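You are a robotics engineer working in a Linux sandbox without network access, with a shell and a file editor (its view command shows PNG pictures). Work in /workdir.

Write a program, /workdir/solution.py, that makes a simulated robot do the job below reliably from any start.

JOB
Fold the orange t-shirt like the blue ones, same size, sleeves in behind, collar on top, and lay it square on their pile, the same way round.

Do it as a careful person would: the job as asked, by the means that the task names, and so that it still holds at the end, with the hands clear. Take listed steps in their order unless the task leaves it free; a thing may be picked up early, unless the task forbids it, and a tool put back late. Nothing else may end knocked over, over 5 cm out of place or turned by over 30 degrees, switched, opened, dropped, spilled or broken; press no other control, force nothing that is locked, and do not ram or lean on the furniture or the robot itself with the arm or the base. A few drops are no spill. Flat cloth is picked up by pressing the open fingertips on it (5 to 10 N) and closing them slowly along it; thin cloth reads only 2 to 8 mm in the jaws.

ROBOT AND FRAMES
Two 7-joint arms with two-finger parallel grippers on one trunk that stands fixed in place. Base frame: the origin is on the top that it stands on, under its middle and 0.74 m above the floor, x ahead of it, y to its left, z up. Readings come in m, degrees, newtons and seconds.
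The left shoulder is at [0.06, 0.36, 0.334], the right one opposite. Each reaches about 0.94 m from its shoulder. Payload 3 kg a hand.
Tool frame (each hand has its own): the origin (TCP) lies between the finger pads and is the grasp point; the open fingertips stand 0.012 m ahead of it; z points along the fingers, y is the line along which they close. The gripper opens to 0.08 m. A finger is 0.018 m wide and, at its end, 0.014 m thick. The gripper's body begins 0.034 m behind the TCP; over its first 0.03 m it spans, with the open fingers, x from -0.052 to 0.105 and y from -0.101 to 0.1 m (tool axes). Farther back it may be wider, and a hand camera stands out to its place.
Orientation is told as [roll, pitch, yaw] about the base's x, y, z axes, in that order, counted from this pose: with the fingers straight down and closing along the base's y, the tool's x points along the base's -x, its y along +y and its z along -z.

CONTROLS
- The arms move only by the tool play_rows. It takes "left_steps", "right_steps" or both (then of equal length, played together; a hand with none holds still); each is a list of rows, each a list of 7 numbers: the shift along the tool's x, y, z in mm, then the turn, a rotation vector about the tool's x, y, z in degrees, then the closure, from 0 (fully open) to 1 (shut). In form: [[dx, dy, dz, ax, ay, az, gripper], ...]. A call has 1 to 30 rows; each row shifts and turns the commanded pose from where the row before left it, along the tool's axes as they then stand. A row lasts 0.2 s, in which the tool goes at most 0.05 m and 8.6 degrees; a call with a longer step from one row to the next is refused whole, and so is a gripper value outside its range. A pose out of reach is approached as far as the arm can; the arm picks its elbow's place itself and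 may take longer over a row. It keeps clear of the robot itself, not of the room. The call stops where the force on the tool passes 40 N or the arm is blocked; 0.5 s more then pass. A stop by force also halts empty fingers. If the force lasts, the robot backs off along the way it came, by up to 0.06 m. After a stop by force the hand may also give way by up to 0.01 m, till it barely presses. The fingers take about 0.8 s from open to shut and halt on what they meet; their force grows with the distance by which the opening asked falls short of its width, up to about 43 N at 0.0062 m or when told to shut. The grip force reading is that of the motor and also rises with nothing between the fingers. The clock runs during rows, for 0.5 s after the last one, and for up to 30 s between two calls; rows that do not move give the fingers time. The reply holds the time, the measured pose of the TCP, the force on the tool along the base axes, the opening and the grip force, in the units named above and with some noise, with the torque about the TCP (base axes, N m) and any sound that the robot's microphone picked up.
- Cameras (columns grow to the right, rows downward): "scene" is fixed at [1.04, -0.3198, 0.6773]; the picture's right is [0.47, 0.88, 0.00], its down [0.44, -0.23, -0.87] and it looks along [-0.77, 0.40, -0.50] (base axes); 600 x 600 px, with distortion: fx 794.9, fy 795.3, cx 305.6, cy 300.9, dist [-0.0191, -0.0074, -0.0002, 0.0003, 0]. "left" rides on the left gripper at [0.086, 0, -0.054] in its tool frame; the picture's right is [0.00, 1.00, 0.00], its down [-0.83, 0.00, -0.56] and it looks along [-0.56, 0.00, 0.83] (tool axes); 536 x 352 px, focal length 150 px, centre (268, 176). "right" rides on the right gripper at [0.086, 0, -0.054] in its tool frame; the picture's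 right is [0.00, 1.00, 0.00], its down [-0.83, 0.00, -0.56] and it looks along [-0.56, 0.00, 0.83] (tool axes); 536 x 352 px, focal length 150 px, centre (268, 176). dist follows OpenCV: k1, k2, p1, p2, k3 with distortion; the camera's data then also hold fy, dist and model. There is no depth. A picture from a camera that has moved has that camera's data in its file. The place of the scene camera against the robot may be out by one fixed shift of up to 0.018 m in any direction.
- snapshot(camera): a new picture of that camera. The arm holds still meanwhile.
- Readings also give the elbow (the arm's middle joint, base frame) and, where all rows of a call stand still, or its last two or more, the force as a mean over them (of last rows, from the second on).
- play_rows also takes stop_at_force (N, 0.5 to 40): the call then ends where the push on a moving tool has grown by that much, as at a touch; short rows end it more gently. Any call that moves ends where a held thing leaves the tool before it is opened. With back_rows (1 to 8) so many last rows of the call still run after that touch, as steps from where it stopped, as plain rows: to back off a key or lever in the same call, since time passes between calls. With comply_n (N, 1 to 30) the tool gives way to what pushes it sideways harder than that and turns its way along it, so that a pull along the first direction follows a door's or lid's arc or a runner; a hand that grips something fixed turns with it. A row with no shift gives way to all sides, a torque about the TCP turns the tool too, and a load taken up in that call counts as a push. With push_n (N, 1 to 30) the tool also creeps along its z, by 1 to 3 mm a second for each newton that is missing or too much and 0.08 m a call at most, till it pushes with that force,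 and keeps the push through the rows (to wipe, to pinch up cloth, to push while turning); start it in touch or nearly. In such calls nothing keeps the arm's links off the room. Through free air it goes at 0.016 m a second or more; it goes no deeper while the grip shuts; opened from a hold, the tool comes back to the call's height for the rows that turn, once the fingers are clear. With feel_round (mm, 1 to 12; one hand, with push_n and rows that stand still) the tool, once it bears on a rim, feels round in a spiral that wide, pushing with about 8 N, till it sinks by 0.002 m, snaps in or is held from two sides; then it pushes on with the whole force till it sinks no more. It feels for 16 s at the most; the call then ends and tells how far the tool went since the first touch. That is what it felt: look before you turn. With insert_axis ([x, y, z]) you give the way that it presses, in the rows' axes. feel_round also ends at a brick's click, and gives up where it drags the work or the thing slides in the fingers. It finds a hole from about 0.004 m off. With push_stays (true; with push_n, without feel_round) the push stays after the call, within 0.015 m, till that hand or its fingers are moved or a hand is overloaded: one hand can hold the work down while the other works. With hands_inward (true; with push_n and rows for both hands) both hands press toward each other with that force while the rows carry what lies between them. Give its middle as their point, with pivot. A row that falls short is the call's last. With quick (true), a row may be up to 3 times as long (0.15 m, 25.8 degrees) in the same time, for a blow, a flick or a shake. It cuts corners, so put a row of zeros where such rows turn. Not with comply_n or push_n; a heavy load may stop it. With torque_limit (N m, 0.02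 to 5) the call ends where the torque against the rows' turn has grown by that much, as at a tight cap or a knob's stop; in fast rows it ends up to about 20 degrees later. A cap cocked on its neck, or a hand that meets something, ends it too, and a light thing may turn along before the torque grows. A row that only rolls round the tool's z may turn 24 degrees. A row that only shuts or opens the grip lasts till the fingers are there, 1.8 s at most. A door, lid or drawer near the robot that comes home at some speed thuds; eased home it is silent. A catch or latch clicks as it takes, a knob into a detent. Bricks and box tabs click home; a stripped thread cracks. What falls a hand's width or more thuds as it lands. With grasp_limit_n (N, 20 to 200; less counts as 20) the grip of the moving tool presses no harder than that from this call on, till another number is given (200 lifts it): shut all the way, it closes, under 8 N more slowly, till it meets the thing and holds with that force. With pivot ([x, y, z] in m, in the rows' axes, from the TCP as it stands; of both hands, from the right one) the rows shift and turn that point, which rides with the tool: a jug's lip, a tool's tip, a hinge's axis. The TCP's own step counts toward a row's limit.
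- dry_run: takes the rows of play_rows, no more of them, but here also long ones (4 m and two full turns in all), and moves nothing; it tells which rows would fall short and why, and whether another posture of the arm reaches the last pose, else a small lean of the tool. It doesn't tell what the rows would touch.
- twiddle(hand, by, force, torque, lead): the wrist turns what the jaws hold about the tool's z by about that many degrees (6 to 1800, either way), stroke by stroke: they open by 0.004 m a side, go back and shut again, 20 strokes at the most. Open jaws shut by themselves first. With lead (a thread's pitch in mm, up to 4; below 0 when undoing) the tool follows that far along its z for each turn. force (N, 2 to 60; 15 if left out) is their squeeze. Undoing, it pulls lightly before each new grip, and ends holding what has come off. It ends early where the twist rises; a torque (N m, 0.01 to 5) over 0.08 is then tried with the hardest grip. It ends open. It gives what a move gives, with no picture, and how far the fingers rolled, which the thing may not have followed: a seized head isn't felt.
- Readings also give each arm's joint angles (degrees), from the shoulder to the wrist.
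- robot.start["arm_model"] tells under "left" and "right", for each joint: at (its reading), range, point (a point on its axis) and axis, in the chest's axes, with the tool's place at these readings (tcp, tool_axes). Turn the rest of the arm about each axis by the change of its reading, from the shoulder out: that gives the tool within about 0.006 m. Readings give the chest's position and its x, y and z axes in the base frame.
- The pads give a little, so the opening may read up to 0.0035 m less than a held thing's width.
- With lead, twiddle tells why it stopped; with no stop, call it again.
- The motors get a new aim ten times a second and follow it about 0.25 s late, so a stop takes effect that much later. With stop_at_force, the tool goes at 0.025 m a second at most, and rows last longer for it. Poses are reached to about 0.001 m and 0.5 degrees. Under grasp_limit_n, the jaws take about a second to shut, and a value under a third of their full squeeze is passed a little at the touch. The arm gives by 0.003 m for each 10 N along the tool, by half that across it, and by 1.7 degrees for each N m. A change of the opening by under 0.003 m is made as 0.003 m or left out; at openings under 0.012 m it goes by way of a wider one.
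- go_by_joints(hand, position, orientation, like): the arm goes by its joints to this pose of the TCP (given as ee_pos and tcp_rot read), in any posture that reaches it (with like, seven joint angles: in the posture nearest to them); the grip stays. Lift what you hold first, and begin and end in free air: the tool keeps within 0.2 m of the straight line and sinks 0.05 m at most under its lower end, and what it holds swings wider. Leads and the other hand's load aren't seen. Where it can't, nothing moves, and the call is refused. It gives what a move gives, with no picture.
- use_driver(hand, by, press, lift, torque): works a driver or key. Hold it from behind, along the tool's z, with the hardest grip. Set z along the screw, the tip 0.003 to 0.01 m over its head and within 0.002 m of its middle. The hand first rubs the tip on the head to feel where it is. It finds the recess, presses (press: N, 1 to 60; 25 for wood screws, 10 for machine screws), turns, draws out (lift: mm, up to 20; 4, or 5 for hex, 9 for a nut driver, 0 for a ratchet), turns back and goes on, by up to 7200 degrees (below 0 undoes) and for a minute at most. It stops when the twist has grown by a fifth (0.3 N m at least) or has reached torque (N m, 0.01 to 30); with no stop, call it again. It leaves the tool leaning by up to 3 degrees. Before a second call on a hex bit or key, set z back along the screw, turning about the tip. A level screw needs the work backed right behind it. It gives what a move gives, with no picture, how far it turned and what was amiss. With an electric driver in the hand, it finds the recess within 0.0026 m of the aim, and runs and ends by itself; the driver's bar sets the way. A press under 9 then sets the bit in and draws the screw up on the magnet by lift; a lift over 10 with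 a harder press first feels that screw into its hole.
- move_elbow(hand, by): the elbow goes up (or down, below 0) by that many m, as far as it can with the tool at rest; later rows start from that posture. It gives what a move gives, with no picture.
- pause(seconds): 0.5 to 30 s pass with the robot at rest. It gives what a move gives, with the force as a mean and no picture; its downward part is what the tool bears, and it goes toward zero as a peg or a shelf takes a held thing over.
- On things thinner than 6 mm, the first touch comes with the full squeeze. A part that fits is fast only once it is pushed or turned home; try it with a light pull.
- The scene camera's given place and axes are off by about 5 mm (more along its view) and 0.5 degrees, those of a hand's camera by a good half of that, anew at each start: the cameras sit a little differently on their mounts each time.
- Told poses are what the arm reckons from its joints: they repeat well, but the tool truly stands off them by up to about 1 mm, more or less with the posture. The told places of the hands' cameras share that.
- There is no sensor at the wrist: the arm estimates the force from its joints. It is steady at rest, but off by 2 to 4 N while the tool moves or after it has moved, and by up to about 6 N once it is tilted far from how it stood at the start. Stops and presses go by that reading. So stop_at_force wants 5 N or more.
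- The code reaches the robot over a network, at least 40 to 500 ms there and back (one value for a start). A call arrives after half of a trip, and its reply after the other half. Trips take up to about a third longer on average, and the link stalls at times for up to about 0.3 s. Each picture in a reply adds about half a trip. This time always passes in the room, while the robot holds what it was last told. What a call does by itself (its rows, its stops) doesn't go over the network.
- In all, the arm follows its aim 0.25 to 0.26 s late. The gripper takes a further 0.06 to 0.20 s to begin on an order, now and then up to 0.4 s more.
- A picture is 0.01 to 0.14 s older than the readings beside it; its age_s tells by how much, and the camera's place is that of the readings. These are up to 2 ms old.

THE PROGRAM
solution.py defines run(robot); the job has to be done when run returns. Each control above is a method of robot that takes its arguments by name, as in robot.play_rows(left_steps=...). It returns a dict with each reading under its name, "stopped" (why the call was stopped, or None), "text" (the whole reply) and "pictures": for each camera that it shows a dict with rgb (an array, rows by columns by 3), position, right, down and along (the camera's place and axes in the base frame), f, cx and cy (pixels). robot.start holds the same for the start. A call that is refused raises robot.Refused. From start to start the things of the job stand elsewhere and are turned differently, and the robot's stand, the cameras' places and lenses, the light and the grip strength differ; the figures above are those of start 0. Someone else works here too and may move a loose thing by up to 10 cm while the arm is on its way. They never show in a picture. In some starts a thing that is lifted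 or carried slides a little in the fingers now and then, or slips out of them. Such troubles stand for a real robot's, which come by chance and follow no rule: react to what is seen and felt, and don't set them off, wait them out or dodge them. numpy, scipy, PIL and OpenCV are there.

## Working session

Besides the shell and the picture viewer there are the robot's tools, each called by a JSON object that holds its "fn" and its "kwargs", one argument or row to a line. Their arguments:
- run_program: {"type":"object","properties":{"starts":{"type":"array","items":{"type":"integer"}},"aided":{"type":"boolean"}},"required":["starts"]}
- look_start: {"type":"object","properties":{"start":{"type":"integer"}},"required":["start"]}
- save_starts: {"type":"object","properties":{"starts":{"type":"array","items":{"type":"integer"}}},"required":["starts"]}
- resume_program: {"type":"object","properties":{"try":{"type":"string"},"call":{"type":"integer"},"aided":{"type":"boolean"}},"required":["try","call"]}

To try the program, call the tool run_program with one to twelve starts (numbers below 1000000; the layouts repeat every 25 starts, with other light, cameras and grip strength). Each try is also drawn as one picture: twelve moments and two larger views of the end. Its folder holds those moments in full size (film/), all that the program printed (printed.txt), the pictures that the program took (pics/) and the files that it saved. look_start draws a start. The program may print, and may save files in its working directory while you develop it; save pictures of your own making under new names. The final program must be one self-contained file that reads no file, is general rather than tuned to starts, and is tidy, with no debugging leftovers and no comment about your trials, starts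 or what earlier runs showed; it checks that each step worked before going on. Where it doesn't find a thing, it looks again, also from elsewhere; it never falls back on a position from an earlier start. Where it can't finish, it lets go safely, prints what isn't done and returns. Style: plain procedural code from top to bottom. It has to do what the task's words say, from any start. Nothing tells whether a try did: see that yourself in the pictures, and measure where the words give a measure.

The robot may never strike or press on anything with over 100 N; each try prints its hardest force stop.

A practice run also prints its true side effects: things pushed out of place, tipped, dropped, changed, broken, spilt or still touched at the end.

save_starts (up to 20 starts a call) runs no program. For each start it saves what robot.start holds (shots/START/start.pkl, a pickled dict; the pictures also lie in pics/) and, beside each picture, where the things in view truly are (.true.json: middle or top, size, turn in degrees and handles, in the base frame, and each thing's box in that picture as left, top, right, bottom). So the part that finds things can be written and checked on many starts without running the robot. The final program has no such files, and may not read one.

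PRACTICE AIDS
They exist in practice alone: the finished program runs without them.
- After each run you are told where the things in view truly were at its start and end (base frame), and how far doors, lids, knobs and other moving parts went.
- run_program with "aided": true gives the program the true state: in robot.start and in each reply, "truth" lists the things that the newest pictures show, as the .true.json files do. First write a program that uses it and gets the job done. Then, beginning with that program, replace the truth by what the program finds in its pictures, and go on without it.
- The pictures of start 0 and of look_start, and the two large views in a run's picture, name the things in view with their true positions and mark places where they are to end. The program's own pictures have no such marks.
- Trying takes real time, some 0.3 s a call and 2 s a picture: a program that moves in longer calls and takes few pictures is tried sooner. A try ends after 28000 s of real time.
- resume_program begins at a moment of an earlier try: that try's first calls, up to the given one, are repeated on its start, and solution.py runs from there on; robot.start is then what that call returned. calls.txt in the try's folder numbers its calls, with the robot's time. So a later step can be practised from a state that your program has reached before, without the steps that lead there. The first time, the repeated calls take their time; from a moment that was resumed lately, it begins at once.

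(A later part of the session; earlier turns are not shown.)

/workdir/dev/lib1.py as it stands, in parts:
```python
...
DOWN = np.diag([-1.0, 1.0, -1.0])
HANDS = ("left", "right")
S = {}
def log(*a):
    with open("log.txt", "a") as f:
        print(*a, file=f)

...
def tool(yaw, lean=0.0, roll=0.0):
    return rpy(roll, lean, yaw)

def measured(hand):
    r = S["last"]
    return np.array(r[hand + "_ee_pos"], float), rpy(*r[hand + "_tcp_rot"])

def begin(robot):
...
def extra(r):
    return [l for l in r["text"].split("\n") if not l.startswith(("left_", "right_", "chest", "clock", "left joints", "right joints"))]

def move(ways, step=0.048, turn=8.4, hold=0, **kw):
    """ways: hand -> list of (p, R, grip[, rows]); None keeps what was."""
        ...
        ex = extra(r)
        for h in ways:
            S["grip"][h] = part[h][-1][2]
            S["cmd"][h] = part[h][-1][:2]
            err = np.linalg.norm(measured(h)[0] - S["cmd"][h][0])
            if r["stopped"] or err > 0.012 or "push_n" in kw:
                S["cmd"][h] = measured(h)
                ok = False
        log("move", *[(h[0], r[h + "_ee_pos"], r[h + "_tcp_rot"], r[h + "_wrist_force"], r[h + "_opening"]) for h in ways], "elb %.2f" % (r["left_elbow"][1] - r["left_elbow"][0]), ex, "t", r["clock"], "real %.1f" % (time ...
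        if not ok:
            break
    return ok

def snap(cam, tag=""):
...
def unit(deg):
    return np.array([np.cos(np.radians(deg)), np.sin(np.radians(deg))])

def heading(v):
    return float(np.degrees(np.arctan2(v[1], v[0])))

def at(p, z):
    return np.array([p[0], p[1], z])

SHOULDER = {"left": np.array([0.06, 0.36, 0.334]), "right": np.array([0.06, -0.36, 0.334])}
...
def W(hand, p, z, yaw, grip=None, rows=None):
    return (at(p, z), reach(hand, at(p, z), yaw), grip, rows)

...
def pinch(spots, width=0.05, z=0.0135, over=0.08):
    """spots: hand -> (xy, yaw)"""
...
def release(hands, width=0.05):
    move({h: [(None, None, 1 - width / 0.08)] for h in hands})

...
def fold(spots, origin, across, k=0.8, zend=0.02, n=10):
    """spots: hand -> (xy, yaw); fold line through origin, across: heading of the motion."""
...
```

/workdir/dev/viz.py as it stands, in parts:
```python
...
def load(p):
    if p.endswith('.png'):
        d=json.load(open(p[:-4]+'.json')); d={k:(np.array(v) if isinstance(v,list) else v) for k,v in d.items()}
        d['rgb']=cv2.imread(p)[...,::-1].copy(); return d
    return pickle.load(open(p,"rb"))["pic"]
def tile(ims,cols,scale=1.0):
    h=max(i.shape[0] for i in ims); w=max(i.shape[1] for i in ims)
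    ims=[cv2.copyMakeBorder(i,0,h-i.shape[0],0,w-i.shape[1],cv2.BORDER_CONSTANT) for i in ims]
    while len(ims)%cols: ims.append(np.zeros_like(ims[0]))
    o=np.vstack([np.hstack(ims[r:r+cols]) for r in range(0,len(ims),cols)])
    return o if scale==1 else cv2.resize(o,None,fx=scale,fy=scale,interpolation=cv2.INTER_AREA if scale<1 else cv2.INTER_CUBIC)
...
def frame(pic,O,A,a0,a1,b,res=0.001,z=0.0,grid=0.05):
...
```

```bash
cd /workdir; cat dev/viz.py dev/show.py dev/ik.py dev/place.py dev/layouts.py; for f in dev/e7.py dev/e8.py dev/e9.py; do echo "== $f"; cat $f; done
```

```text
import numpy as np, cv2, pickle, glob, json, sys
def project(pic, P):
    d = P - np.asarray(pic["position"])
    z = d @ np.asarray(pic["along"])
    x = d @ np.asarray(pic["right"]) / np.maximum(z,1e-4); y = d @ np.asarray(pic["down"]) / np.maximum(z,1e-4)
    if "dist" in pic:
        k1,k2,p1,p2,k3 = pic["dist"]; r2 = np.minimum(x*x+y*y,2)
        s = 1+k1*r2+k2*r2*r2+k3*r2**3
        x,y = x*s+2*p1*x*y+p2*(r2+2*x*x), y*s+p1*(r2+2*y*y)+2*p2*x*y
    u = pic["cx"]+pic["f"]*x; v = pic["cy"]+pic.get("fy",pic["f"])*y
    u = np.where(z>1e-3,u,-1e4)
    return u,v
def top(pic, x0=-0.3,x1=1.0,y0=-0.6,y1=0.9,res=0.002,z=0.0,grid=0.1):
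    xs = np.arange(x1,x0,-res); ys = np.arange(y1,y0,-res)
    X,Y = np.meshgrid(xs,ys,indexing="ij")
    u,v = project(pic,np.stack([X,Y,np.full_like(X,z)],-1))
    im = cv2.remap(np.ascontiguousarray(pic["rgb"][...,::-1]),u.astype("f4"),v.astype("f4"),cv2.INTER_CUBIC)
    if grid:
        for gx in np.arange(np.ceil(x0/grid)*grid,x1,grid):
            for gy in np.arange(np.ceil(y0/grid)*grid,y1,grid):
                c=(int(round((y1-gy)/res)),int(round((x1-gx)/res)))
                cv2.drawMarker(im,c,(255,255,255),cv2.MARKER_CROSS,5,1)
            cv2.putText(im,"%.2f"%gx,(2,int((x1-gx)/res)+4),0,0.4,(0,255,255),1)
        for gy in np.arange(np.ceil(y0/grid)*grid,y1,grid):
            cv2.putText(im,"%.2f"%gy,(int((y1-gy)/res)-14,12),0,0.4,(0,255,255),1)
    return im
def load(p):
    if p.endswith('.png'):
        d=json.load(open(p[:-4]+'.json')); d={k:(np.array(v) if isinstance(v,list) else v) for k,v in d.items()}
        d['rgb']=cv2.imread(p)[...,::-1].copy(); return d
    return pickle.load(open(p,"rb"))["pic"]
def tile(ims,cols,scale=1.0):
    h=max(i.shape[0] for i in ims); w=max(i.shape[1] for i in ims)
    ims=[cv2.copyMakeBorder(i,0,h-i.shape[0],0,w-i.shape[1],cv2.BORDER_CONSTANT) for i in ims]
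    while len(ims)%cols: ims.append(np.zeros_like(ims[0]))
    o=np.vstack([np.hstack(ims[r:r+cols]) for r in range(0,len(ims),cols)])
    return o if scale==1 else cv2.resize(o,None,fx=scale,fy=scale,interpolation=cv2.INTER_AREA if scale<1 else cv2.INTER_CUBIC)
def unit(d): return np.array([np.cos(np.radians(d)),np.sin(np.radians(d))])
def frame(pic,O,A,a0,a1,b,res=0.001,z=0.0,grid=0.05):
    aa=np.arange(a1,a0,-res); bb=np.arange(-b,b,res)
    AA,BB=np.meshgrid(aa,bb,indexing='ij')
    P=np.array(O)+AA[...,None]*unit(A)+BB[...,None]*unit(A-90)
    u,v=project(pic,np.concatenate([P,np.full_like(P[...,:1],z)],-1))
    im=cv2.remap(np.ascontiguousarray(pic["rgb"][...,::-1]),u.astype("f4"),v.astype("f4"),cv2.INTER_CUBIC)
    if grid:
        for ga in np.arange(np.ceil(a0/grid)*grid,a1,grid):
            for gb in np.arange(np.ceil(-b/grid)*grid,b,grid):
                cv2.drawMarker(im,(int(round((gb+b)/res)),int(round((a1-ga)/res))),(255,255,255),cv2.MARKER_CROSS,5,1)
            cv2.putText(im,"%.2f"%ga,(2,int((a1-ga)/res)+4),0,0.4,(0,255,255),1)
        for gb in np.arange(np.ceil(-b/grid)*grid,b,grid):
            cv2.putText(im,"%.2f"%gb,(int((gb+b)/res)-14,12),0,0.4,(0,255,255),1)
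    return im
import sys
from viz import *
# usage: show.py out cols res cx cy half files...
out,cols,res,cx,cy,half=sys.argv[1],int(sys.argv[2]),*map(float,sys.argv[3:7])
ims=[]
n=int(round(2*half/res))
for f in sys.argv[7:]:
    p=load(f)
    if 'scene' in f or 'raw' in f: 
        im=p['rgb'][...,::-1]; im=cv2.resize(im,(n,int(n*im.shape[0]/im.shape[1])),interpolation=cv2.INTER_AREA)
    else: im=top(p,x0=cx-half,x1=cx+half,y0=cy-half,y1=cy+half,res=res)
    im=np.ascontiguousarray(im); cv2.putText(im,f.split('runs/')[-1].replace('.pkl',''),(40,30),0,0.5,(255,255,255),1); ims.append(im)
cv2.imwrite(out,tile(ims,cols))
import numpy as np, pickle
from scipy.spatial.transform import Rotation as Rot
def fk(m,q):
    R=np.eye(3); t=np.zeros(3); ax=[]; pt=[]
    for a,p,q0,qi in zip(np.array(m['axis']),np.array(m['point']),m['at'],q):
        a=a/np.linalg.norm(a)
        ax.append(R@a); pt.append(R@p+t)
        Ri=Rot.from_rotvec(a*np.radians(qi-q0)).as_matrix()
        t=R@(p-Ri@p)+t; R=R@Ri
    tcp=R@np.array(m['tcp'])+t
    T=R@np.array(m['tool_axes']).T
    J=np.array([np.r_[np.cross(a,tcp-p),a] for a,p in zip(ax,pt)]).T
    return tcp+[0,0,0.334],T,J,np.array(pt)+[0,0,0.334]
def track(m,q,p,R,n=10,w=None,null=None):
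    q=np.array(q,float)
    p0,R0,_,_=fk(m,q)
    rv=Rot.from_matrix(R@R0.T).as_rotvec()
    w=np.ones(7) if w is None else w
    for i in list(range(1,n+1))+[n,n]:
        pc,Rc,J,_=fk(m,q)
        e=np.r_[p0+(p-p0)*i/n-pc,Rot.from_matrix(Rot.from_rotvec(rv*i/n).as_matrix()@R0@Rc.T).as_rotvec()]
        q+=np.degrees(w*np.linalg.lstsq(J*w,e,rcond=None)[0])
    return q
import numpy as np, cv2
from layouts import LAYOUTS
from scipy import ndimage as ni
from viz import unit, tile
half=np.array([(0,0.152),(0.25,0.152),(0.245,0.182),(0.32,0.241),(0.395,0.135),(0.435,0.047),(0.418,0)])
poly=np.vstack([half,half[::-1][1:]*[1,-1]])
def dense(p,s=0.02):
    o=[]
    for a,b in zip(p,np.roll(p,-1,0)):
        n=max(1,int(np.linalg.norm(b-a)/s)); o+=[a+(b-a)*k/n for k in range(n)]
    return np.array(o)
D=dense(poly)
res=0.005
xs=np.arange(-0.3,1.0,res); ys=np.arange(-0.6,0.9,res)
X,Y=np.meshgrid(xs,ys,indexing='ij')
ims=[]
for i in (0,8,1,11,18,21,22,6,4,12,16,19):
    _,c,yaw=LAYOUTS[i]
    d=np.stack([X-c[0],Y-c[1]],-1)
    pile=(abs(d@unit(yaw))<0.10)&(abs(d@unit(yaw+90))<0.122)
    obs=pile|(X-Y>0.53)|(np.hypot(X,Y)<0.048)|(np.hypot(X-0.06,abs(Y)-0.36)<0.075)|((X<0.06)&(abs(abs(Y)-0.36)<0.09))|(X<0)
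    sd=(ni.distance_transform_edt(~obs)-ni.distance_transform_edt(obs))*res
    out=[]
    for A in range(0,360,5):
        pts=(D[:,:1]-0.22)*unit(A)+D[:,1:]*unit(A-90)
        cx,cy=np.meshgrid(np.arange(0.15,0.5,0.01),np.arange(-0.2,0.25,0.01),indexing='ij')
        P=np.stack([cx,cy],-1)[:,:,None]+pts
        m=ni.map_coordinates(sd,[(P[...,0]+0.3)/res,(P[...,1]+0.6)/res],order=1).min(-1)
        k=np.unravel_index(m.argmax(),m.shape); out.append((m.max(),A,cx[k],cy[k]))
    o=np.array(out)
    loc=[r for j,r in enumerate(out) if r[0]>=max(out[(j+k)%72][0] for k in range(-4,5))]
    loc.sort(reverse=True)
    print(i,[(round(r[0]*1000),r[1],round(r[2],2),round(r[3],2)) for r in np.array(loc[:5]).tolist()])
    im=np.where(obs[...,None],np.uint8([90,90,90]),np.uint8([200,230,200]))
    im=cv2.resize(im,None,fx=2,fy=2,interpolation=0)
    for r,col in zip(loc[:2],((0,0,255),(255,0,0))):
        P=np.array(r[2:])+(poly[:,:1]-0.22)*unit(r[1])+poly[:,1:]*unit(r[1]-90)
        cv2.polylines(im,[np.int32(np.stack([(P[:,1]+0.6)/res*2,(P[:,0]+0.3)/res*2],-1))],True,col,1)
    im=np.ascontiguousarray(im[100:400,60:440][::-1,::-1]); cv2.putText(im,str(i),(10,30),0,1,(255,0,255),2); ims.append(im)
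cv2.imwrite('../my/b.png',tile(ims,4))
LAYOUTS = {0: ([0.247, -0.043], [0.373, 0.261], 66.0), 1: ([0.253, 0.049], [0.495, 0.166], 50.0), 2: ([0.292, 0.068], [0.539, 0.322], 72.0), 3: ([0.282, 0.07], [0.506, 0.346], 69.0), 4: ([0.372, 0.044], [0.542, 0.295], 17.0), 5: ([0.332, 0.093], [0.565, 0.317], 17.0), 6: ([0.302, 0.087], [0.498, 0.292], 39.0), 7: ([0.428, 0.144], [0.665, 0.395], 38.0), 8: ([0.27, -0.017], [0.356, 0.254], 35.0), 9: ([0.291, 0.047], [0.535, 0.321], 71.0), 10: ([0.379, 0.113], [0.531, 0.388], 56.0), 11: ([0.268, -0.036], [0.481, 0.207], 46.0), 12: ([0.221, 0.063], [0.464, 0.347], 20.0), 13: ([0.424, 0.089], [0.619, 0.354], 40.0), 14: ([0.375, 0.05], [0.59, 0.297], 45.0), 15: ([0.331, 0.115], [0.529, 0.412], 72.0), 16: ([0.363, 0.163], [0.578, 0.286], 81.0), 17: ([0.31, 0.085], [0.537, 0.408], 16.0), 18: ([0.204, 0.0], [0.472, 0.183], 42.0), 19: ([0.315, 0.08], [0.542, 0.285], 49.0), 20: ([0.304, -0.027], [0.515, 0.321], 52.0), 21: ([0.247, 0.047], [0.45, 0.21], 61.0), 22: ([0.275, -0.012], [0.449, 0.184], 65.0), 23: ([0.278, 0.087], [0.525, 0.366], 49.0), 24: ([0.335, 0.102], [0.562, 0.275], 57.0)}
== dev/e7.py
def run(robot):
    begin(robot)
    pinch({"left": ([0.445, 0.228], -150), "right": ([0.188, 0.150], 20)})
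    uc, d = 0.36, 0.137
    path = [(-0.08, 0.42), (0.02, 0.36), (-0.08, 0.27), (-0.34, 0.02)]
    up = [(-0.1, 0.25), (-0.15, 0.44)]
    move({"left": [W("left", uv(uc + d, v), z, -135) for v, z in up], "right": [W("right", uv(uc - d, v), z, 45) for v, z in up]}, hold=3)
    snap("scene", "taut")
    move({"left": [W("left", uv(uc + d, v), z, -135) for v, z in path], "right": [W("right", uv(uc - d, v), z, 45) for v, z in path]}, step=0.035)
    release(HANDS)
    look(uv(uc, -0.17), "flat")
== dev/e8.py
def run(robot):
    begin(robot)
    uc, d = 0.38, 0.139
    if variant() % 2:
        lay(uv(uc, -0.34), -45, 45, d, 0.40)
    else:
        lay(uv(uc + 0.04, -0.34) + 0.0 * unit(0), -45, 45, d, 0.42)
    release(HANDS)
    look(uv(uc, -0.15), "flat")
== dev/e9.py
def run(robot):
    begin(robot)
    O, A = np.array([0.536, 0.003]), 132
    P = lambda a, b: O + a * unit(A) + b * unit(A - 90)
    tip = np.array([0.452, 0.322])
    pinch({"left": (tip, -110)}, width=0.04)
    move({"left": [W("left", tip + [0.01, 0.02], 0.04, -110), W("left", P(0.305, 0.225), 0.03, -120), W("left", P(0.305, 0.228), 0.017, -120)]}, step=0.02)
    release(["left"], 0.04)
    peek(P(0.22, 0), "flat")
    spots = {"left": (P(0.305, -0.218), A - 180), "right": (P(0.025, -0.135), A)}
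    pinch(spots, width=0.04)
    snap("left", "raw_pinch"); snap("right", "raw_pinch")
    fold(spots, P(0, -0.092), A - 90)
    snap("left", "raw_fold"); snap("right", "raw_fold")
    release(HANDS, 0.04)
    peek(P(0.22, 0), "side1")
```

```bash
cd /workdir; cat runs/013_start7/calls.txt | cut -c1-150; cat runs/013_start7/log.txt | cut -c1-330; ls runs/013_start7; cat shots/7/pics/*scene*.true.json 2>/dev/null | head -80
```

```text
1 4.1 s play_rows
2 6.3 s play_rows
3 10.6 s play_rows
4 11.0 s snapshot
5 15.4 s play_rows
6 16.7 s play_rows
7 19.8 s play_rows
8 20.0 s snapshot
9 20.3 s snapshot
10 23.9 s play_rows
11 29.6 s play_rows
12 33.2 s play_rows
13 33.4 s snapshot
14 36.0 s play_rows
15 40.5 s play_rows
16 42.0 s play_rows
17 45.9 s play_rows
18 46.1 s snapshot
19 50.2 s play_rows
20 52.1 s play_rows
21 54.7 s play_rows
22 56.0 s play_rows
23 60.0 s play_rows
24 60.2 s snapshot
25 62.1 s play_rows
26 63.6 s play_rows
27 63.8 s snapshot
28 64.1 s snapshot
29 65.4 s play_rows
30 65.6 s snapshot
31 66.0 s snapshot
32 67.4 s play_rows
33 69.2 s play_rows
34 69.4 s snapshot
move ('l', [0.4523, 0.3217, 0.0146], [0.1, -0.2, -110.1], [0.2, -0.2, 2.3], 0.0393) elb 0.36 [] t 50.2 real 5.6
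move ('l', [0.4521, 0.3217, 0.0146], [-0.1, 0.0, -110.1], [2.3, -0.7, 3.0], 0.0036) elb 0.36 [] t 52.1 real 9.0
move ('l', [0.5003, 0.3827, 0.0168], [0.1, 0.0, -120.0], [0.1, -0.8, 0.3], 0.0036) elb 0.39 [] t 54.7 real 11.7
move ('l', [0.5003, 0.3828, 0.0167], [0.1, 0.0, -120.0], [0.0, -0.5, 0.1], 0.0396) elb 0.39 [] t 56.0 real 5.0
move ('l', [0.4327, 0.4795, 0.2268], [0.3, 0.3, -103.7], [1.2, -1.0, 1.3], 0.0396) ('r', [0.3398, 0.1204, 0.3199], [0.1, 9.6, 45.2], [0.5, 1.9, -0.6], 0.0798) elb 0.57 ['the left forearm leant on something, up to 72 N', 'hardest press of base, trunk or arm so far: 64 N', 'stops so far: 1', 'stopped in row 12 (left hand): the arm
TRUTH flat {'top_z': 0.025, 'own_corners': [[0.653, 0.104, 0.019], [0.423, -0.092, 0.018], [0.148, 0.092, 0.003], [0.5, 0.375, 0.007]], 'lies_open': 0.94, 'neck': [0.256, 0.314, 0.002]}
move ('l', [0.3391, 0.3394, 0.2173], [0.8, 2.9, -83.5], [-1.3, 1.6, -1.6], 0.0396) ('r', [0.3695, 0.0512, 0.2763], [2.1, 6.4, 76.6], [0.8, 2.1, -0.4], 0.0579) elb 0.60 ['the left forearm leant on something, up to 32 N', 'hardest press of base, trunk or arm so far: 64 N', 'stops so far: 2', 'stopped in row 6 (left hand): the arm 
move ('l', [0.3392, 0.3394, 0.2173], [0.8, 2.8, -83.6], [-1.2, 1.8, -1.8], 0.0) ('r', [0.369, 0.0519, 0.2765], [2.1, 6.4, 76.6], [0.7, 1.9, 0.1], 0.0) elb 0.60 ['hardest press of base, trunk or arm so far: 64 N', 'stops so far: 2'] t 63.6 real 1.5
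TRUTH raw_pinch {'top_z': 0.025, 'own_corners': [[0.653, 0.104, 0.019], [0.423, -0.092, 0.018], [0.148, 0.092, 0.003], [0.5, 0.375, 0.007]], 'lies_open': 0.94, 'neck': [0.256, 0.314, 0.002]}
TRUTH raw_pinch {'top_z': 0.025, 'own_corners': [[0.653, 0.104, 0.019], [0.423, -0.092, 0.018], [0.148, 0.092, 0.003], [0.5, 0.375, 0.007]], 'lies_open': 0.94, 'neck': [0.256, 0.314, 0.002]}
move ('l', [0.3223, 0.3152, 0.2001], [0.7, 3.7, -80.4], [-1.0, 0.7, -1.3], 0.0) ('r', [0.3741, 0.0404, 0.2516], [2.4, 5.9, 82.3], [0.5, 0.9, -1.8], 0.0) elb 0.61 ["left hand out of reach, approached as far as the arm can: row 2 (row 2: the arm would meet the robot's body; short by 0.026 m and 3.0 degrees)", 'the left forearm lea
TRUTH raw_fold {'top_z': 0.025, 'own_corners': [[0.653, 0.104, 0.019], [0.423, -0.092, 0.018], [0.148, 0.092, 0.003], [0.5, 0.375, 0.007]], 'lies_open': 0.94, 'neck': [0.256, 0.314, 0.002]}
TRUTH raw_fold {'top_z': 0.025, 'own_corners': [[0.653, 0.104, 0.019], [0.423, -0.092, 0.018], [0.148, 0.092, 0.003], [0.5, 0.375, 0.007]], 'lies_open': 0.94, 'neck': [0.256, 0.314, 0.002]}
move ('l', [0.3225, 0.3178, 0.1997], [0.5, 3.8, -80.1], [0.0, -0.8, -2.4], 0.0399) ('r', [0.3739, 0.0407, 0.2524], [2.4, 5.9, 82.3], [0.5, 1.1, -2.2], 0.0399) elb 0.61 ['the left forearm leant on something, up to 37 N', 'hardest press of base, trunk or arm so far: 86 N', 'stops so far: 3'] t 67.4 real 1.0
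move ('l', [0.3314, 0.3091, 0.1994], [0.6, 3.7, -80.0], [0.3, 0.0, -0.8], 0.0399) ('r', [0.3741, 0.041, 0.2515], [2.4, 5.9, 82.3], [-0.6, 3.1, -0.8], 0.0399) elb 0.58 ["left hand out of reach, approached as far as the arm can: row 2 (row 2: the arm would meet the robot's body; short by 0.021 m and 0.0 degrees)", 'the left forear
TRUTH side1 {'top_z': 0.025, 'own_corners': [[0.653, 0.104, 0.019], [0.423, -0.092, 0.018], [0.148, 0.092, 0.003], [0.5, 0.375, 0.007]], 'lies_open': 0.94, 'neck': [0.256, 0.314, 0.002]}
calls.txt
film
film.png
log.txt
pics
printed.txt
solution.py
v001_right_flat.pkl
v002_left_raw_pinch.pkl
v003_right_raw_pinch.pkl
v004_left_raw_fold.pkl
v005_right_raw_fold.pkl
v006_right_side1.pkl
{"time_s": 0.0, "things": [{"name": "orange t-shirt", "centre": [0.428, 0.144, 0.026], "corners": [[0.344, 0.067, 0.008], [0.506, 0.057, 0.005], [0.522, 0.18, 0.031], [0.389, 0.273, 0.007]], "top_z": 0.073, "own_corners": [[0.416, 0.159, 0.001], [0.417, 0.092, 0.001], [0.417, 0.05, 0.005], [0.408, 0.241, 0.001]], "lies_open": 0.24, "neck": [0.371, 0.045, 0.001], "box": [226, 386, 396, 502]}, {"name": "folded blue t-shirt", "centre": [0.665, 0.395, 0.031], "size": [0.189, 0.229, 0.021], "yaw": 38.0, "tilt": 0, "foot_top_z": [0.021, 0.042], "box": [347, 556, 528, 609]}, {"name": "folded blue t-shirt", "centre": [0.669, 0.412, 0.01], "size": [0.189, 0.229, 0.021], "yaw": 35.0, "tilt": 0, "foot_top_z": [-0.002, 0.022], "box": [522, 593, 529, 608]}]}
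```

```bash
cd /workdir/dev; python3 show.py ../my/a.png 1 0.001 0.42 0.17 0.42 ../runs/013_start7/v001_right_flat.pkl
```

```text
(no output)
```

View /workdir/my/a.png

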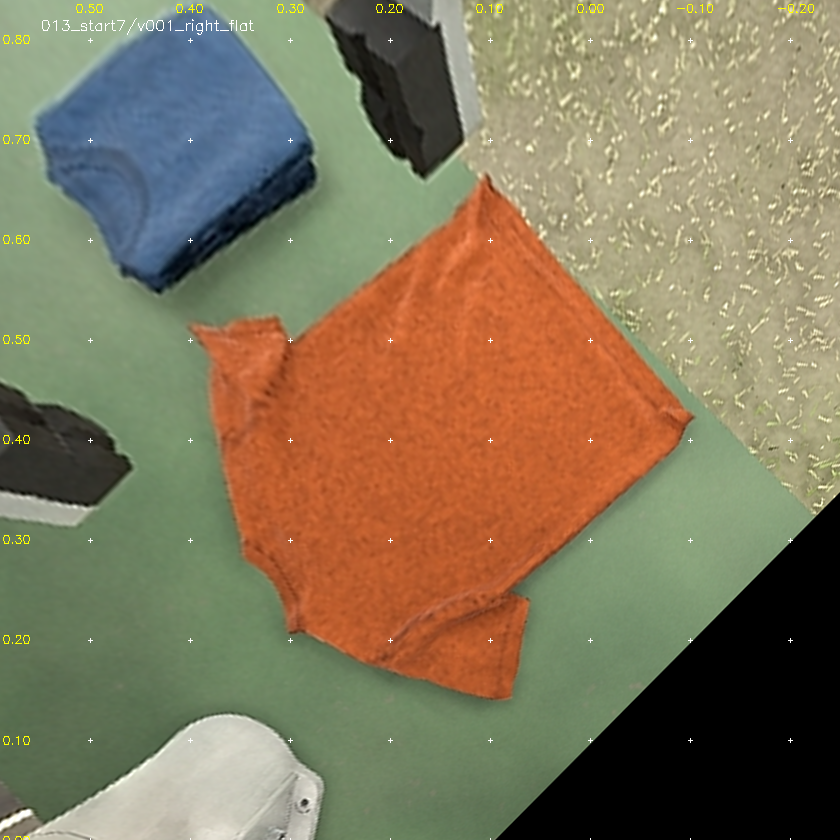

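View /workdir/runs/011_start7/film.png

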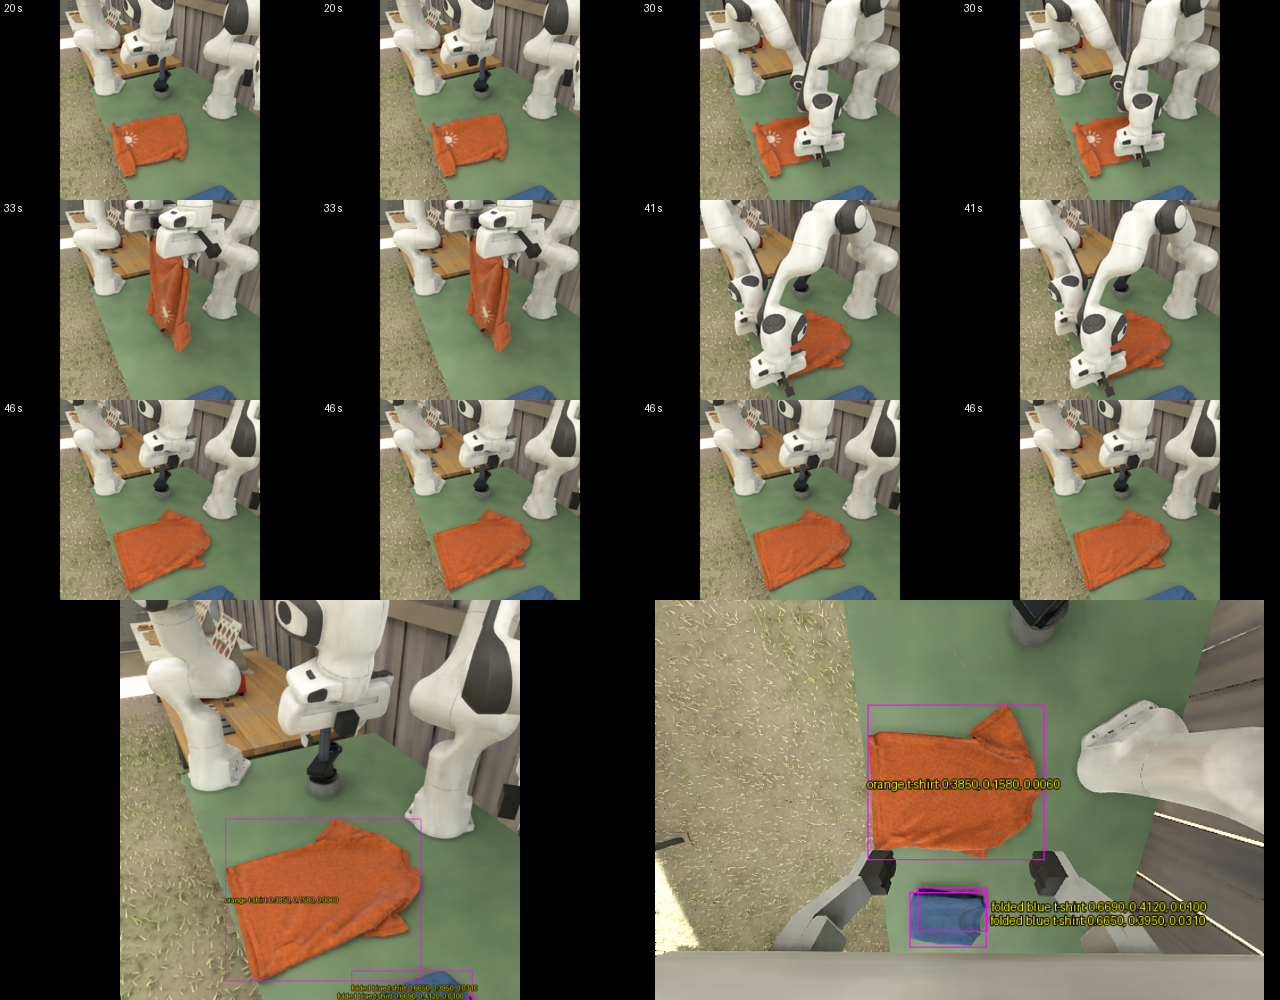

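```bash
cd /workdir; python3 -c "
import pickle,numpy as np
s=pickle.load(open('shots/7/start.pkl','rb'))
np.set_printoptions(precision=4,suppress=True)
for h in ('left','right'):
    m=s['arm_model'][h]
    print(h)
    for k,v in m.items(): print(' ',k,v)
print([k for k in s])
"; cat dev/e10.py; cat dev/e6.py | head -40
```

```text
left
  at [-10.58, -27.0, 0.88, 148.0, 0.5, 59.0, -10.05]
  range [[-164.0, 164.0], [-99.0, 99.0], [-164.0, 164.0], [6.0, 174.0], [-164.0, 164.0], [-33.0, 179.0], [-209.0, 119.0]]
  point [[0.06, 0.36, 0.0], [0.06, 0.36, 0.0], [-0.081, 0.3336, 0.2816], [-0.0086, 0.3459, 0.319], [0.3575, 0.41, 0.192], [0.3575, 0.41, 0.192], [0.4442, 0.4253, 0.085]]
  axis [[0.0, 0.0, -1.0], [-0.1837, 0.983, 0.0], [0.4463, 0.0834, -0.891], [-0.1701, 0.9854, 0.007], [-0.844, -0.1494, 0.5151], [-0.1746, 0.9846, -0.0005], [0.0, 0.0005, 1.0]]
  slides [False, False, False, False, False, False, False]
  tcp [0.4442, 0.4253, -0.015]
  tool_axes [[-1.0, 0.0, 0.0], [0.0, 1.0, -0.0005], [0.0, -0.0005, -1.0]]
right
  at [26.02, 15.44, 5.27, 98.97, -1.54, 65.69, 31.77]
  range [[-164.0, 164.0], [-99.0, 99.0], [-164.0, 164.0], [6.0, 174.0], [-164.0, 164.0], [-33.0, 179.0], [-209.0, 119.0]]
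  point [[0.06, -0.36, 0.0], [0.06, -0.36, 0.0], [0.1356, -0.3231, 0.3046], [0.2034, -0.2815, 0.2828], [0.5311, -0.0815, 0.1997], [0.5311, -0.0815, 0.1997], [0.6059, -0.0352, 0.0926]]
  axis [[0.0, 0.0, 1.0], [-0.4387, 0.8986, 0.0], [0.2392, 0.1168, 0.9639], [-0.5164, 0.856, 0.0245], [0.7749, 0.4793, -0.4121], [-0.526, 0.8505, 0.0], [-0.0004, -0.0002, -1.0]]
  slides [False, False, False, False, False, False, False]
  tcp [0.6058, -0.0353, -0.0074]
  tool_axes [[-1.0, 0.0006, 0.0004], [0.0006, 1.0, -0.0002], [-0.0004, -0.0002, -1.0]]
['stopped', 'text', 'clock', 'left_ee_pos', 'left_tcp_rot', 'left_wrist_force', 'left_torque', 'left_opening', 'left_finger_force', 'left_joint angles', 'left_elbow', 'right_ee_pos', 'right_tcp_rot', 'right_wrist_force', 'right_torque', 'right_opening', 'right_finger_force', 'right_joint angles', 'right_elbow', 'chest position', 'chest axes', 'pictures', 'arm_model']
def run(robot):
    begin(robot)
    rng = np.random.default_rng(layout(robot))
    rec = []
    def keep(kind):
        r = S["last"]
        rec.append((kind, {k: v for k, v in r.items() if k not in ("pictures", "truth")}, dict(S["cmd"])))
    keep("start")
    move({"right": [W("right", [0.35, -0.55], 0.35, 0)]}); keep("move")
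    for k in range(22):
        r_, az, z, yaw = rng.uniform(0.38, 0.65), rng.uniform(-55, 10), rng.uniform(0.13, 0.42), rng.uniform(-150, -30)
        tgt = W("left", SHOULDER["left"][:2] + r_ * unit(az), z, yaw)
        a = S["cmd"]["left"]
        for t in (1 / 3, 2 / 3, 1):
            move({"left": [between(a, tgt, t)]}); keep("move")
            e = S["last"]["left_elbow"]
            if e[1] - e[0] > 0.45 or (t == 1 and k % 7 == 6):
                t0 = S["last"]["clock"]
                S["last"] = robot.move_elbow(hand="left", by=0.2); keep("elbow")
                log("ELBOW", e, S["last"]["left_elbow"], S["last"]["left_joint angles"], extra(S["last"]), S["last"]["clock"] - t0)
        if k == 10:
            S["last"] = robot.pause(seconds=2); keep("pause")
            move({"left": [(None, None, None, 10)]}); keep("still")
    t0 = S["last"]["clock"]
    S["last"] = robot.go_by_joints(hand="left", position=[0.5, 0.36, 0.3], orientation=[0, 0, -90], like=[0, -15, 0, 135, 0, 60, -90]); keep("joints")
    log("JOINTS", S["last"]["left_joint angles"], extra(S["last"]), S["last"]["clock"] - t0)
    pickle.dump((robot.start["arm_model"], rec), open("rec.pkl", "wb"))
def run(robot):
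    begin(robot)
    i = layout(robot)
    t = orange(robot.start)
    oc = np.array(t["own_corners"])[:, :2]
    ang = heading(oc[3] - oc[2]) - heading(np.array([0.254 - 0.211, 0.055 + 0.131]))
    M = np.array([unit(ang), unit(ang + 90)]).T
    f = lambda p: oc[3] + M @ (np.array(p) - [0.254, 0.055])
    PL, PR = f([0.252, 0.070]), f([0.172, -0.150])
    RL, RR = tool(-100 + ang), tool(70 + ang)
    zp = 0.015
    move({"left": [(at(PL, 0.2), RL, 0.25), (at(PL, 0.04), RL), (at(PL, zp), RL, None, 2)], "right": [(at(PR, 0.2), RR, 0.25), (at(PR, 0.04), RR), (at(PR, zp), RR)]})
    move({h: [(None, None, 1.0)] for h in HANDS})
    uc, d = 0.33, 0.148
    back = i in (13, 14, 10)
    path = [(-0.33, 0.42), (-0.36, 0.36), (-0.25, 0.27), (-0.02, 0.03)] if back else [(-0.08, 0.42), (0.0, 0.36), (-0.1, 0.27), (-0.35, 0.03)]
    move({"left": [(at(PL, 0.2), None), W("left", uv(uc + 0.11, -0.2), 0.42, -135)] + [W("left", uv(uc + d, v), z, -135) for v, z in path[:1]],
          "right": [(at(PR, 0.2), None), W("right", uv(uc - 0.11, -0.2), 0.42, 45)] + [W("right", uv(uc - d, v), z, 45) for v, z in path[:1]]}, hold=3)
    snap("scene", "taut")
    move({"left": [W("left", uv(uc + d, v), z, -135) for v, z in path], "right": [W("right", uv(uc - d, v), z, 45) for v, z in path]}, step=0.035)
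    v = path[-1][0]
    move({h: [(None, None, 0.4)] for h in HANDS})
    move({"left": [W("left", uv(uc + d + 0.02, v), 0.12, -135), W("left", [0.45, 0.45], 0.35, -90)], "right": [W("right", uv(uc - d - 0.02, v), 0.12, 45), ([0.33, 0.05, 0.36], tool(45, 30), 0)]})
    snap("right", "flat"); snap("scene", "flat")
```

```bash
cd /workdir/dev; cat >> lib1.py <<'EOF'

def to_rpy(R):
    return [float(a) for a in Rot.from_matrix(R @ DOWN).as_euler("xyz", degrees=True)]

def wrap(a, mid=0.0):
    return (a - mid + 180) % 360 - 180 + mid

def goto(hand, p, R):
    az = heading(np.asarray(p)[:2] - SHOULDER[hand][:2])
    yaw = to_rpy(R)[2]
    s = -1 if hand == "left" else 1
    like = [s * az, -15, 0, 135, 0, 60, wrap(s * (az - yaw), -45)]
    r = S["last"] = S["robot"].go_by_joints(hand=hand, position=[float(x) for x in p], orientation=to_rpy(R), like=like)
    S["cmd"][hand] = measured(hand)
    log("goto", hand, r[hand + "_ee_pos"], r[hand + "_joint angles"], extra(r), "t", r["clock"])

def up(z=0.12, hands=HANDS):
    move({h: [(at(S["cmd"][h][0], z), None)] for h in hands})

def over(c, tag, z=0.40):
    """Left hand aside, right hand looks."""
    p = np.array(c) - 0.05 * unit(45)
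    move({"left": [(at(S["cmd"]["left"][0], 0.12), None), W("left", [0.55, 0.40], 0.3, -90)], "right": [(at(S["cmd"]["right"][0], 0.12), None), (at(p, z), tool(45, 15), 0)]})
    return snap("right", tag)
EOF
cat > e11.py <<'EOF'
def run(robot):
    begin(robot)
    O, A = np.array([0.5375, 0.0025]), 132
    P = lambda a, b: O + a * unit(A) + b * unit(A - 90)
    up(0.2, ["left"])
    goto("left", *W("left", [0.42, 0.25], 0.22, -60)[:2])
    for s in (-1, 1):
        spots = {"left": (P(0.308, s * 0.215), A - 180), "right": (P(0.028, s * 0.135), A)}
        pinch(spots, width=0.04)
        fold(spots, P(0, s * 0.094), A + s * 90)
        snap("right", "raw_fold")
        release(HANDS, 0.04)
        over(P(0.22, 0), "side")
EOF
cat layouts.py lib1.py e11.py > ../solution.py
```

```text
(no output)
```

{"fn": "resume_program", "kwargs": {
  "try": "runs/013_start7",
  "call": 22,
  "aided": true
}}

```text
start 7: the program crashed; ended at 58 s after 2 calls; force stops 0; side effects: none; picture: runs/015_start7/film.png
truly, at the start (base frame, m): orange t-shirt middle [0.428, 0.144, 0.026], its own corners (two of the hem, then the upper outer ends) [[0.416, 0.159, 0.001], [0.417, 0.092, 0.001], [0.417, 0.05, 0.005], [0.408, 0.241, 0.001]], the middle of its top edge [0.371, 0.045, 0.001], 24% lying open; folded blue t-shirt middle [0.665, 0.395, 0.031], turned 38.0 degrees; folded blue t-shirt middle [0.669, 0.412, 0.01], turned 35.0 degrees
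truly, at the end (base frame, m): orange t-shirt middle [0.39, 0.169, 0.005], its own corners (two of the hem, then the upper outer ends) [[0.653, 0.104, 0.019], [0.423, -0.092, 0.018], [0.148, 0.092, 0.003], [0.5, 0.375, 0.006]], the middle of its top edge [0.256, 0.314, 0.002], 94% lying open; folded blue t-shirt middle [0.665, 0.395, 0.031], turned 38.0 degrees; folded blue t-shirt middle [0.669, 0.412, 0.01], turned 35.0 degrees
Traceback (most recent call last):
  File "solution.py", line 232, in run
    goto("left", *W("left", [0.42, 0.25], 0.22, -60)[:2])
    ~~~~^^^^^^^^^^^^^^^^^^^^^^^^^^^^^^^^^^^^^^^^^^^^^^^^^
  File "solution.py", line 215, in goto
    r = S["last"] = S["robot"].go_by_joints(hand=hand, position=[float(x) for x in p], orientation=to_rpy(R), like=like)
                    ~~~~~~~~~~~~~~~~~~~~~~~^^^^^^^^^^^^^^^^^^^^^^^^^^^^^^^^^^^^^^^^^^^^^^^^^^^^^^^^^^^^^^^^^^^^^^^^^^^^^
Refused: it found no way there; nothing moved
```

```bash
cd /workdir/dev; python3 - <<'EOF'
s=open('lib1.py').read()
s=s.replace('''"elb %.2f" % (r["left_elbow"][1] - r["left_elbow"][0]), ex''','''"elb %.2f" % (r["left_elbow"][1] - r["left_elbow"][0]), [[round(a) for a in r[h + "_joint angles"]] for h in ways], ex''')
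s+='''
def elbow(hand, by=0.2):
    r = S["last"] = S["robot"].move_elbow(hand=hand, by=by)
    log("elbow", hand, r[hand + "_elbow"], r[hand + "_joint angles"], extra(r), "t", r["clock"])
'''
open('lib1.py','w').write(s)
s=open('e11.py').read()
s=s.replace('''    goto("left", *W("left", [0.42, 0.25], 0.22, -60)[:2])
''','''    elbow("left"); elbow("right")
    move({"right": [W("right", [0.45, -0.1], 0.25, 90)]})
    try:
        goto("left", *W("left", [0.42, 0.25], 0.22, -60)[:2])
    except robot.Refused as e:
        log("refused", e)
''')
open('e11.py','w').write(s)
EOF
cat layouts.py lib1.py e11.py > ../solution.py
```

```text
(no output)
```

{"fn": "resume_program", "kwargs": {
  "try": "runs/013_start7",
  "call": 22,
  "aided": true
}}

```text
start 7: the program ran to its end; ended at 104 s after 19 calls; force stops 0; side effects: none; picture: runs/016_start7/film.png
truly, at the start (base frame, m): orange t-shirt middle [0.428, 0.144, 0.026], its own corners (two of the hem, then the upper outer ends) [[0.416, 0.159, 0.001], [0.417, 0.092, 0.001], [0.417, 0.05, 0.005], [0.408, 0.241, 0.001]], the middle of its top edge [0.371, 0.045, 0.001], 24% lying open; folded blue t-shirt middle [0.665, 0.395, 0.031], turned 38.0 degrees; folded blue t-shirt middle [0.669, 0.412, 0.01], turned 35.0 degrees
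truly, at the end (base frame, m): orange t-shirt middle [0.403, 0.168, 0.009], its own corners (two of the hem, then the upper outer ends) [[0.583, 0.024, 0.013], [0.51, -0.018, 0.025], [0.367, 0.265, 0.019], [0.326, 0.203, 0.019]], the middle of its top edge [0.274, 0.323, 0.002], 49% lying open; folded blue t-shirt middle [0.665, 0.395, 0.031], turned 38.0 degrees; folded blue t-shirt middle [0.669, 0.412, 0.01], turned 35.0 degrees
```

```bash
cd /workdir; cut -c1-420 runs/016_start7/log.txt
```

```text
move ('l', [0.5007, 0.3821, 0.2003], [0.1, 0.1, -120.0], [0.0, -0.6, -2.0], 0.0396) elb 0.47 [[79, -42, -83, 143, -53, 57, -86]] [] t 57.5 real 3.7
elbow left [0.107, 0.4219, 0.6508] [57.9, -11.8, -62.1, 147.0, -16.4, 39.7, -111.0] ['left hand out of reach, approached as far as the arm can: row 1'] t 59.3
elbow right [0.18, -0.239, 0.613] [29.9, 18.2, 33.1, 91.1, -3.5, 92.8, 19.0] ['right hand out of reach, approached as far as the arm can: row 1'] t 60.6
move ('r', [0.4504, -0.0997, 0.2496], [0.0, -0.1, 90.2], [2.3, 1.4, 0.1], 0.0798) elb 0.31 [[13, -7, 20, 140, 4, 47, -59]] [] t 62.7 real 1.4
goto left [0.4201, 0.2503, 0.2196] [-4.1, -21.0, 22.5, 157.9, 11.9, 42.0, -51.6] [] t 66.0
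move ('l', [0.1702, 0.0883, 0.0145], [1.3, 3.8, -48.1], [-0.2, -1.8, 3.2], 0.0396) ('r', [0.4182, -0.066, 0.0146], [0.0, -0.1, 132.0], [-0.3, -0.4, 3.5], 0.0396) elb 0.05 [[30, 19, 21, 162, -66, 9, 68], [25, 27, 10, 141, -21, 13, -77]] [] t 70.5 real 5.0
move ('l', [0.1705, 0.0886, 0.0149], [1.4, 3.8, -48.1], [-1.9, -1.4, 0.9], 0.0033) ('r', [0.4186, -0.066, 0.0151], [0.1, -0.4, 132.0], [2.3, 1.3, 2.6], 0.0039) elb 0.05 [[30, 19, 21, 162, -66, 9, 68], [25, 27, 11, 141, -20, 13, -78]] [] t 76.2 real 22.6
move ('l', [0.35, 0.2501, 0.021], [-0.1, 0.2, -48.3], [0.1, 0.2, -0.7], 0.0033) ('r', [0.4788, -0.011, 0.0202], [0.0, -0.2, 131.9], [0.5, 1.5, 2.9], 0.0039) elb 0.11 [[8, 17, 0, 164, -54, 0, 13], [24, 34, 13, 125, -19, 23, -79]] [] t 79.4 real 17.1
TRUTH raw_fold {'top_z': 0.029, 'own_corners': [[0.65, 0.085, 0.018], [0.48, -0.029, 0.017], [0.337, 0.261, 0.011], [0.501, 0.373, 0.003]], 'lies_open': 0.7, 'neck': [0.256, 0.311, 0.002]}
move ('l', [0.3501, 0.2503, 0.0209], [-0.1, 0.3, -48.3], [0.0, 0.1, -1.6], 0.0402) ('r', [0.4787, -0.0111, 0.0203], [0.0, -0.2, 131.9], [0.6, 1.0, 1.0], 0.0399) elb 0.11 [[8, 17, 0, 163, -54, 0, 13], [24, 34, 13, 125, -19, 23, -79]] [] t 81.0 real 8.9
move ('l', [0.5499, 0.3997, 0.3005], [0.0, 0.0, -90.4], [-0.1, -2.1, -1.5], 0.0402) ('r', [0.3544, 0.1314, 0.4008], [0.1, 14.7, 45.0], [1.2, 0.7, -1.2], 0.0798) elb 0.25 [[-21, -8, 16, 132, 2, 55, -97], [38, 13, 22, 91, -1, 92, 16]] [] t 84.8 real 13.6
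TRUTH side {'top_z': 0.031, 'own_corners': [[0.646, 0.074, 0.018], [0.497, -0.03, 0.024], [0.355, 0.264, 0.019], [0.503, 0.369, 0.002]], 'lies_open': 0.7, 'neck': [0.257, 0.311, 0.002]}
move ('l', [0.491, 0.3756, 0.0145], [-0.1, 0.3, -48.2], [-0.6, -0.5, 0.6], 0.0402) ('r', [0.6189, 0.1157, 0.0145], [0.1, 0.0, 132.0], [-0.4, 2.1, 2.1], 0.0399) elb 0.14 [[-16, 25, 10, 146, -24, 10, -32], [27, 60, 18, 75, -22, 48, -81]] [] t 89.4 real 7.3
move ('l', [0.4908, 0.3755, 0.0147], [-0.1, 0.3, -48.2], [-0.5, -0.1, 1.1], 0.0024) ('r', [0.6185, 0.1157, 0.0145], [0.1, 0.0, 132.1], [-0.7, 1.8, 2.6], 0.0021) elb 0.14 [[-16, 25, 10, 146, -24, 10, -32], [27, 60, 18, 75, -22, 48, -81]] [] t 90.9 real 8.5
move ('l', [0.3099, 0.2139, 0.0221], [-2.0, 5.9, -48.1], [2.8, -0.3, 2.0], 0.0024) ('r', [0.5577, 0.0601, 0.0199], [0.1, 0.0, 132.0], [0.4, 1.1, 0.3], 0.0021) elb 0.11 [[1, 15, 18, 166, -43, 8, 13], [22, 47, 19, 100, -23, 36, -78]] [] t 93.6 real 18.6
TRUTH raw_fold {'top_z': 0.042, 'own_corners': [[0.578, 0.018, 0.013], [0.51, -0.019, 0.024], [0.355, 0.256, 0.02], [0.32, 0.202, 0.006]], 'lies_open': 0.49, 'neck': [0.266, 0.315, 0.002]}
move ('l', [0.31, 0.214, 0.0208], [-1.9, 5.9, -48.1], [-0.1, -2.6, 2.1], 0.0402) ('r', [0.5576, 0.0602, 0.0199], [0.1, 0.0, 132.0], [0.5, 1.1, 0.3], 0.0402) elb 0.11 [[1, 15, 17, 165, -44, 8, 14], [22, 47, 19, 100, -23, 36, -78]] [] t 99.9 real 34.9
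move ('l', [0.5502, 0.3998, 0.3003], [-0.2, 0.0, -90.4], [0.1, -0.6, 0.3], 0.0405) ('r', [0.3546, 0.1317, 0.4004], [0.2, 15.0, 45.0], [0.0, 1.6, -1.0], 0.0801) elb 0.25 [[-20, -8, 15, 132, 2, 56, -97], [38, 13, 22, 90, -1, 92, 16]] [] t 103.8 real 10.7
TRUTH side {'top_z': 0.038, 'own_corners': [[0.583, 0.024, 0.013], [0.51, -0.018, 0.025], [0.367, 0.265, 0.019], [0.326, 0.203, 0.019]], 'lies_open': 0.49, 'neck': [0.274, 0.323, 0.002]}
```

```bash
cd /workdir/dev; cat > fr.py <<'EOF'
import sys
from viz import *
# usage: fr.py out cols res Ox Oy A a0 a1 b z files...
out,cols=sys.argv[1],int(sys.argv[2]); res,ox,oy,A,a0,a1,b,z=map(float,sys.argv[3:11])
ims=[]
for f in sys.argv[11:]:
    p=load(f)
    if 'raw' in f or 'scene' in f:
        im=p['rgb'][...,::-1]; n=int(2*b/res); im=cv2.resize(im,(n,int(n*im.shape[0]/im.shape[1])),interpolation=cv2.INTER_AREA)
    else: im=frame(p,(ox,oy),A,a0,a1,b,res,z)
    im=np.ascontiguousarray(im); cv2.putText(im,f.split('runs/')[-1].replace('.pkl',''),(40,30),0,0.45,(255,255,255),1); ims.append(im)
cv2.imwrite(out,tile(ims,cols))
EOF
python3 fr.py ../my/a.png 2 0.001 0.5375 0.0025 132 -0.05 0.48 0.28 0.008 ../runs/016_start7/v00[24]*.pkl ../runs/016_start7/v00[13]*.pkl
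```

```text
(no output)
```

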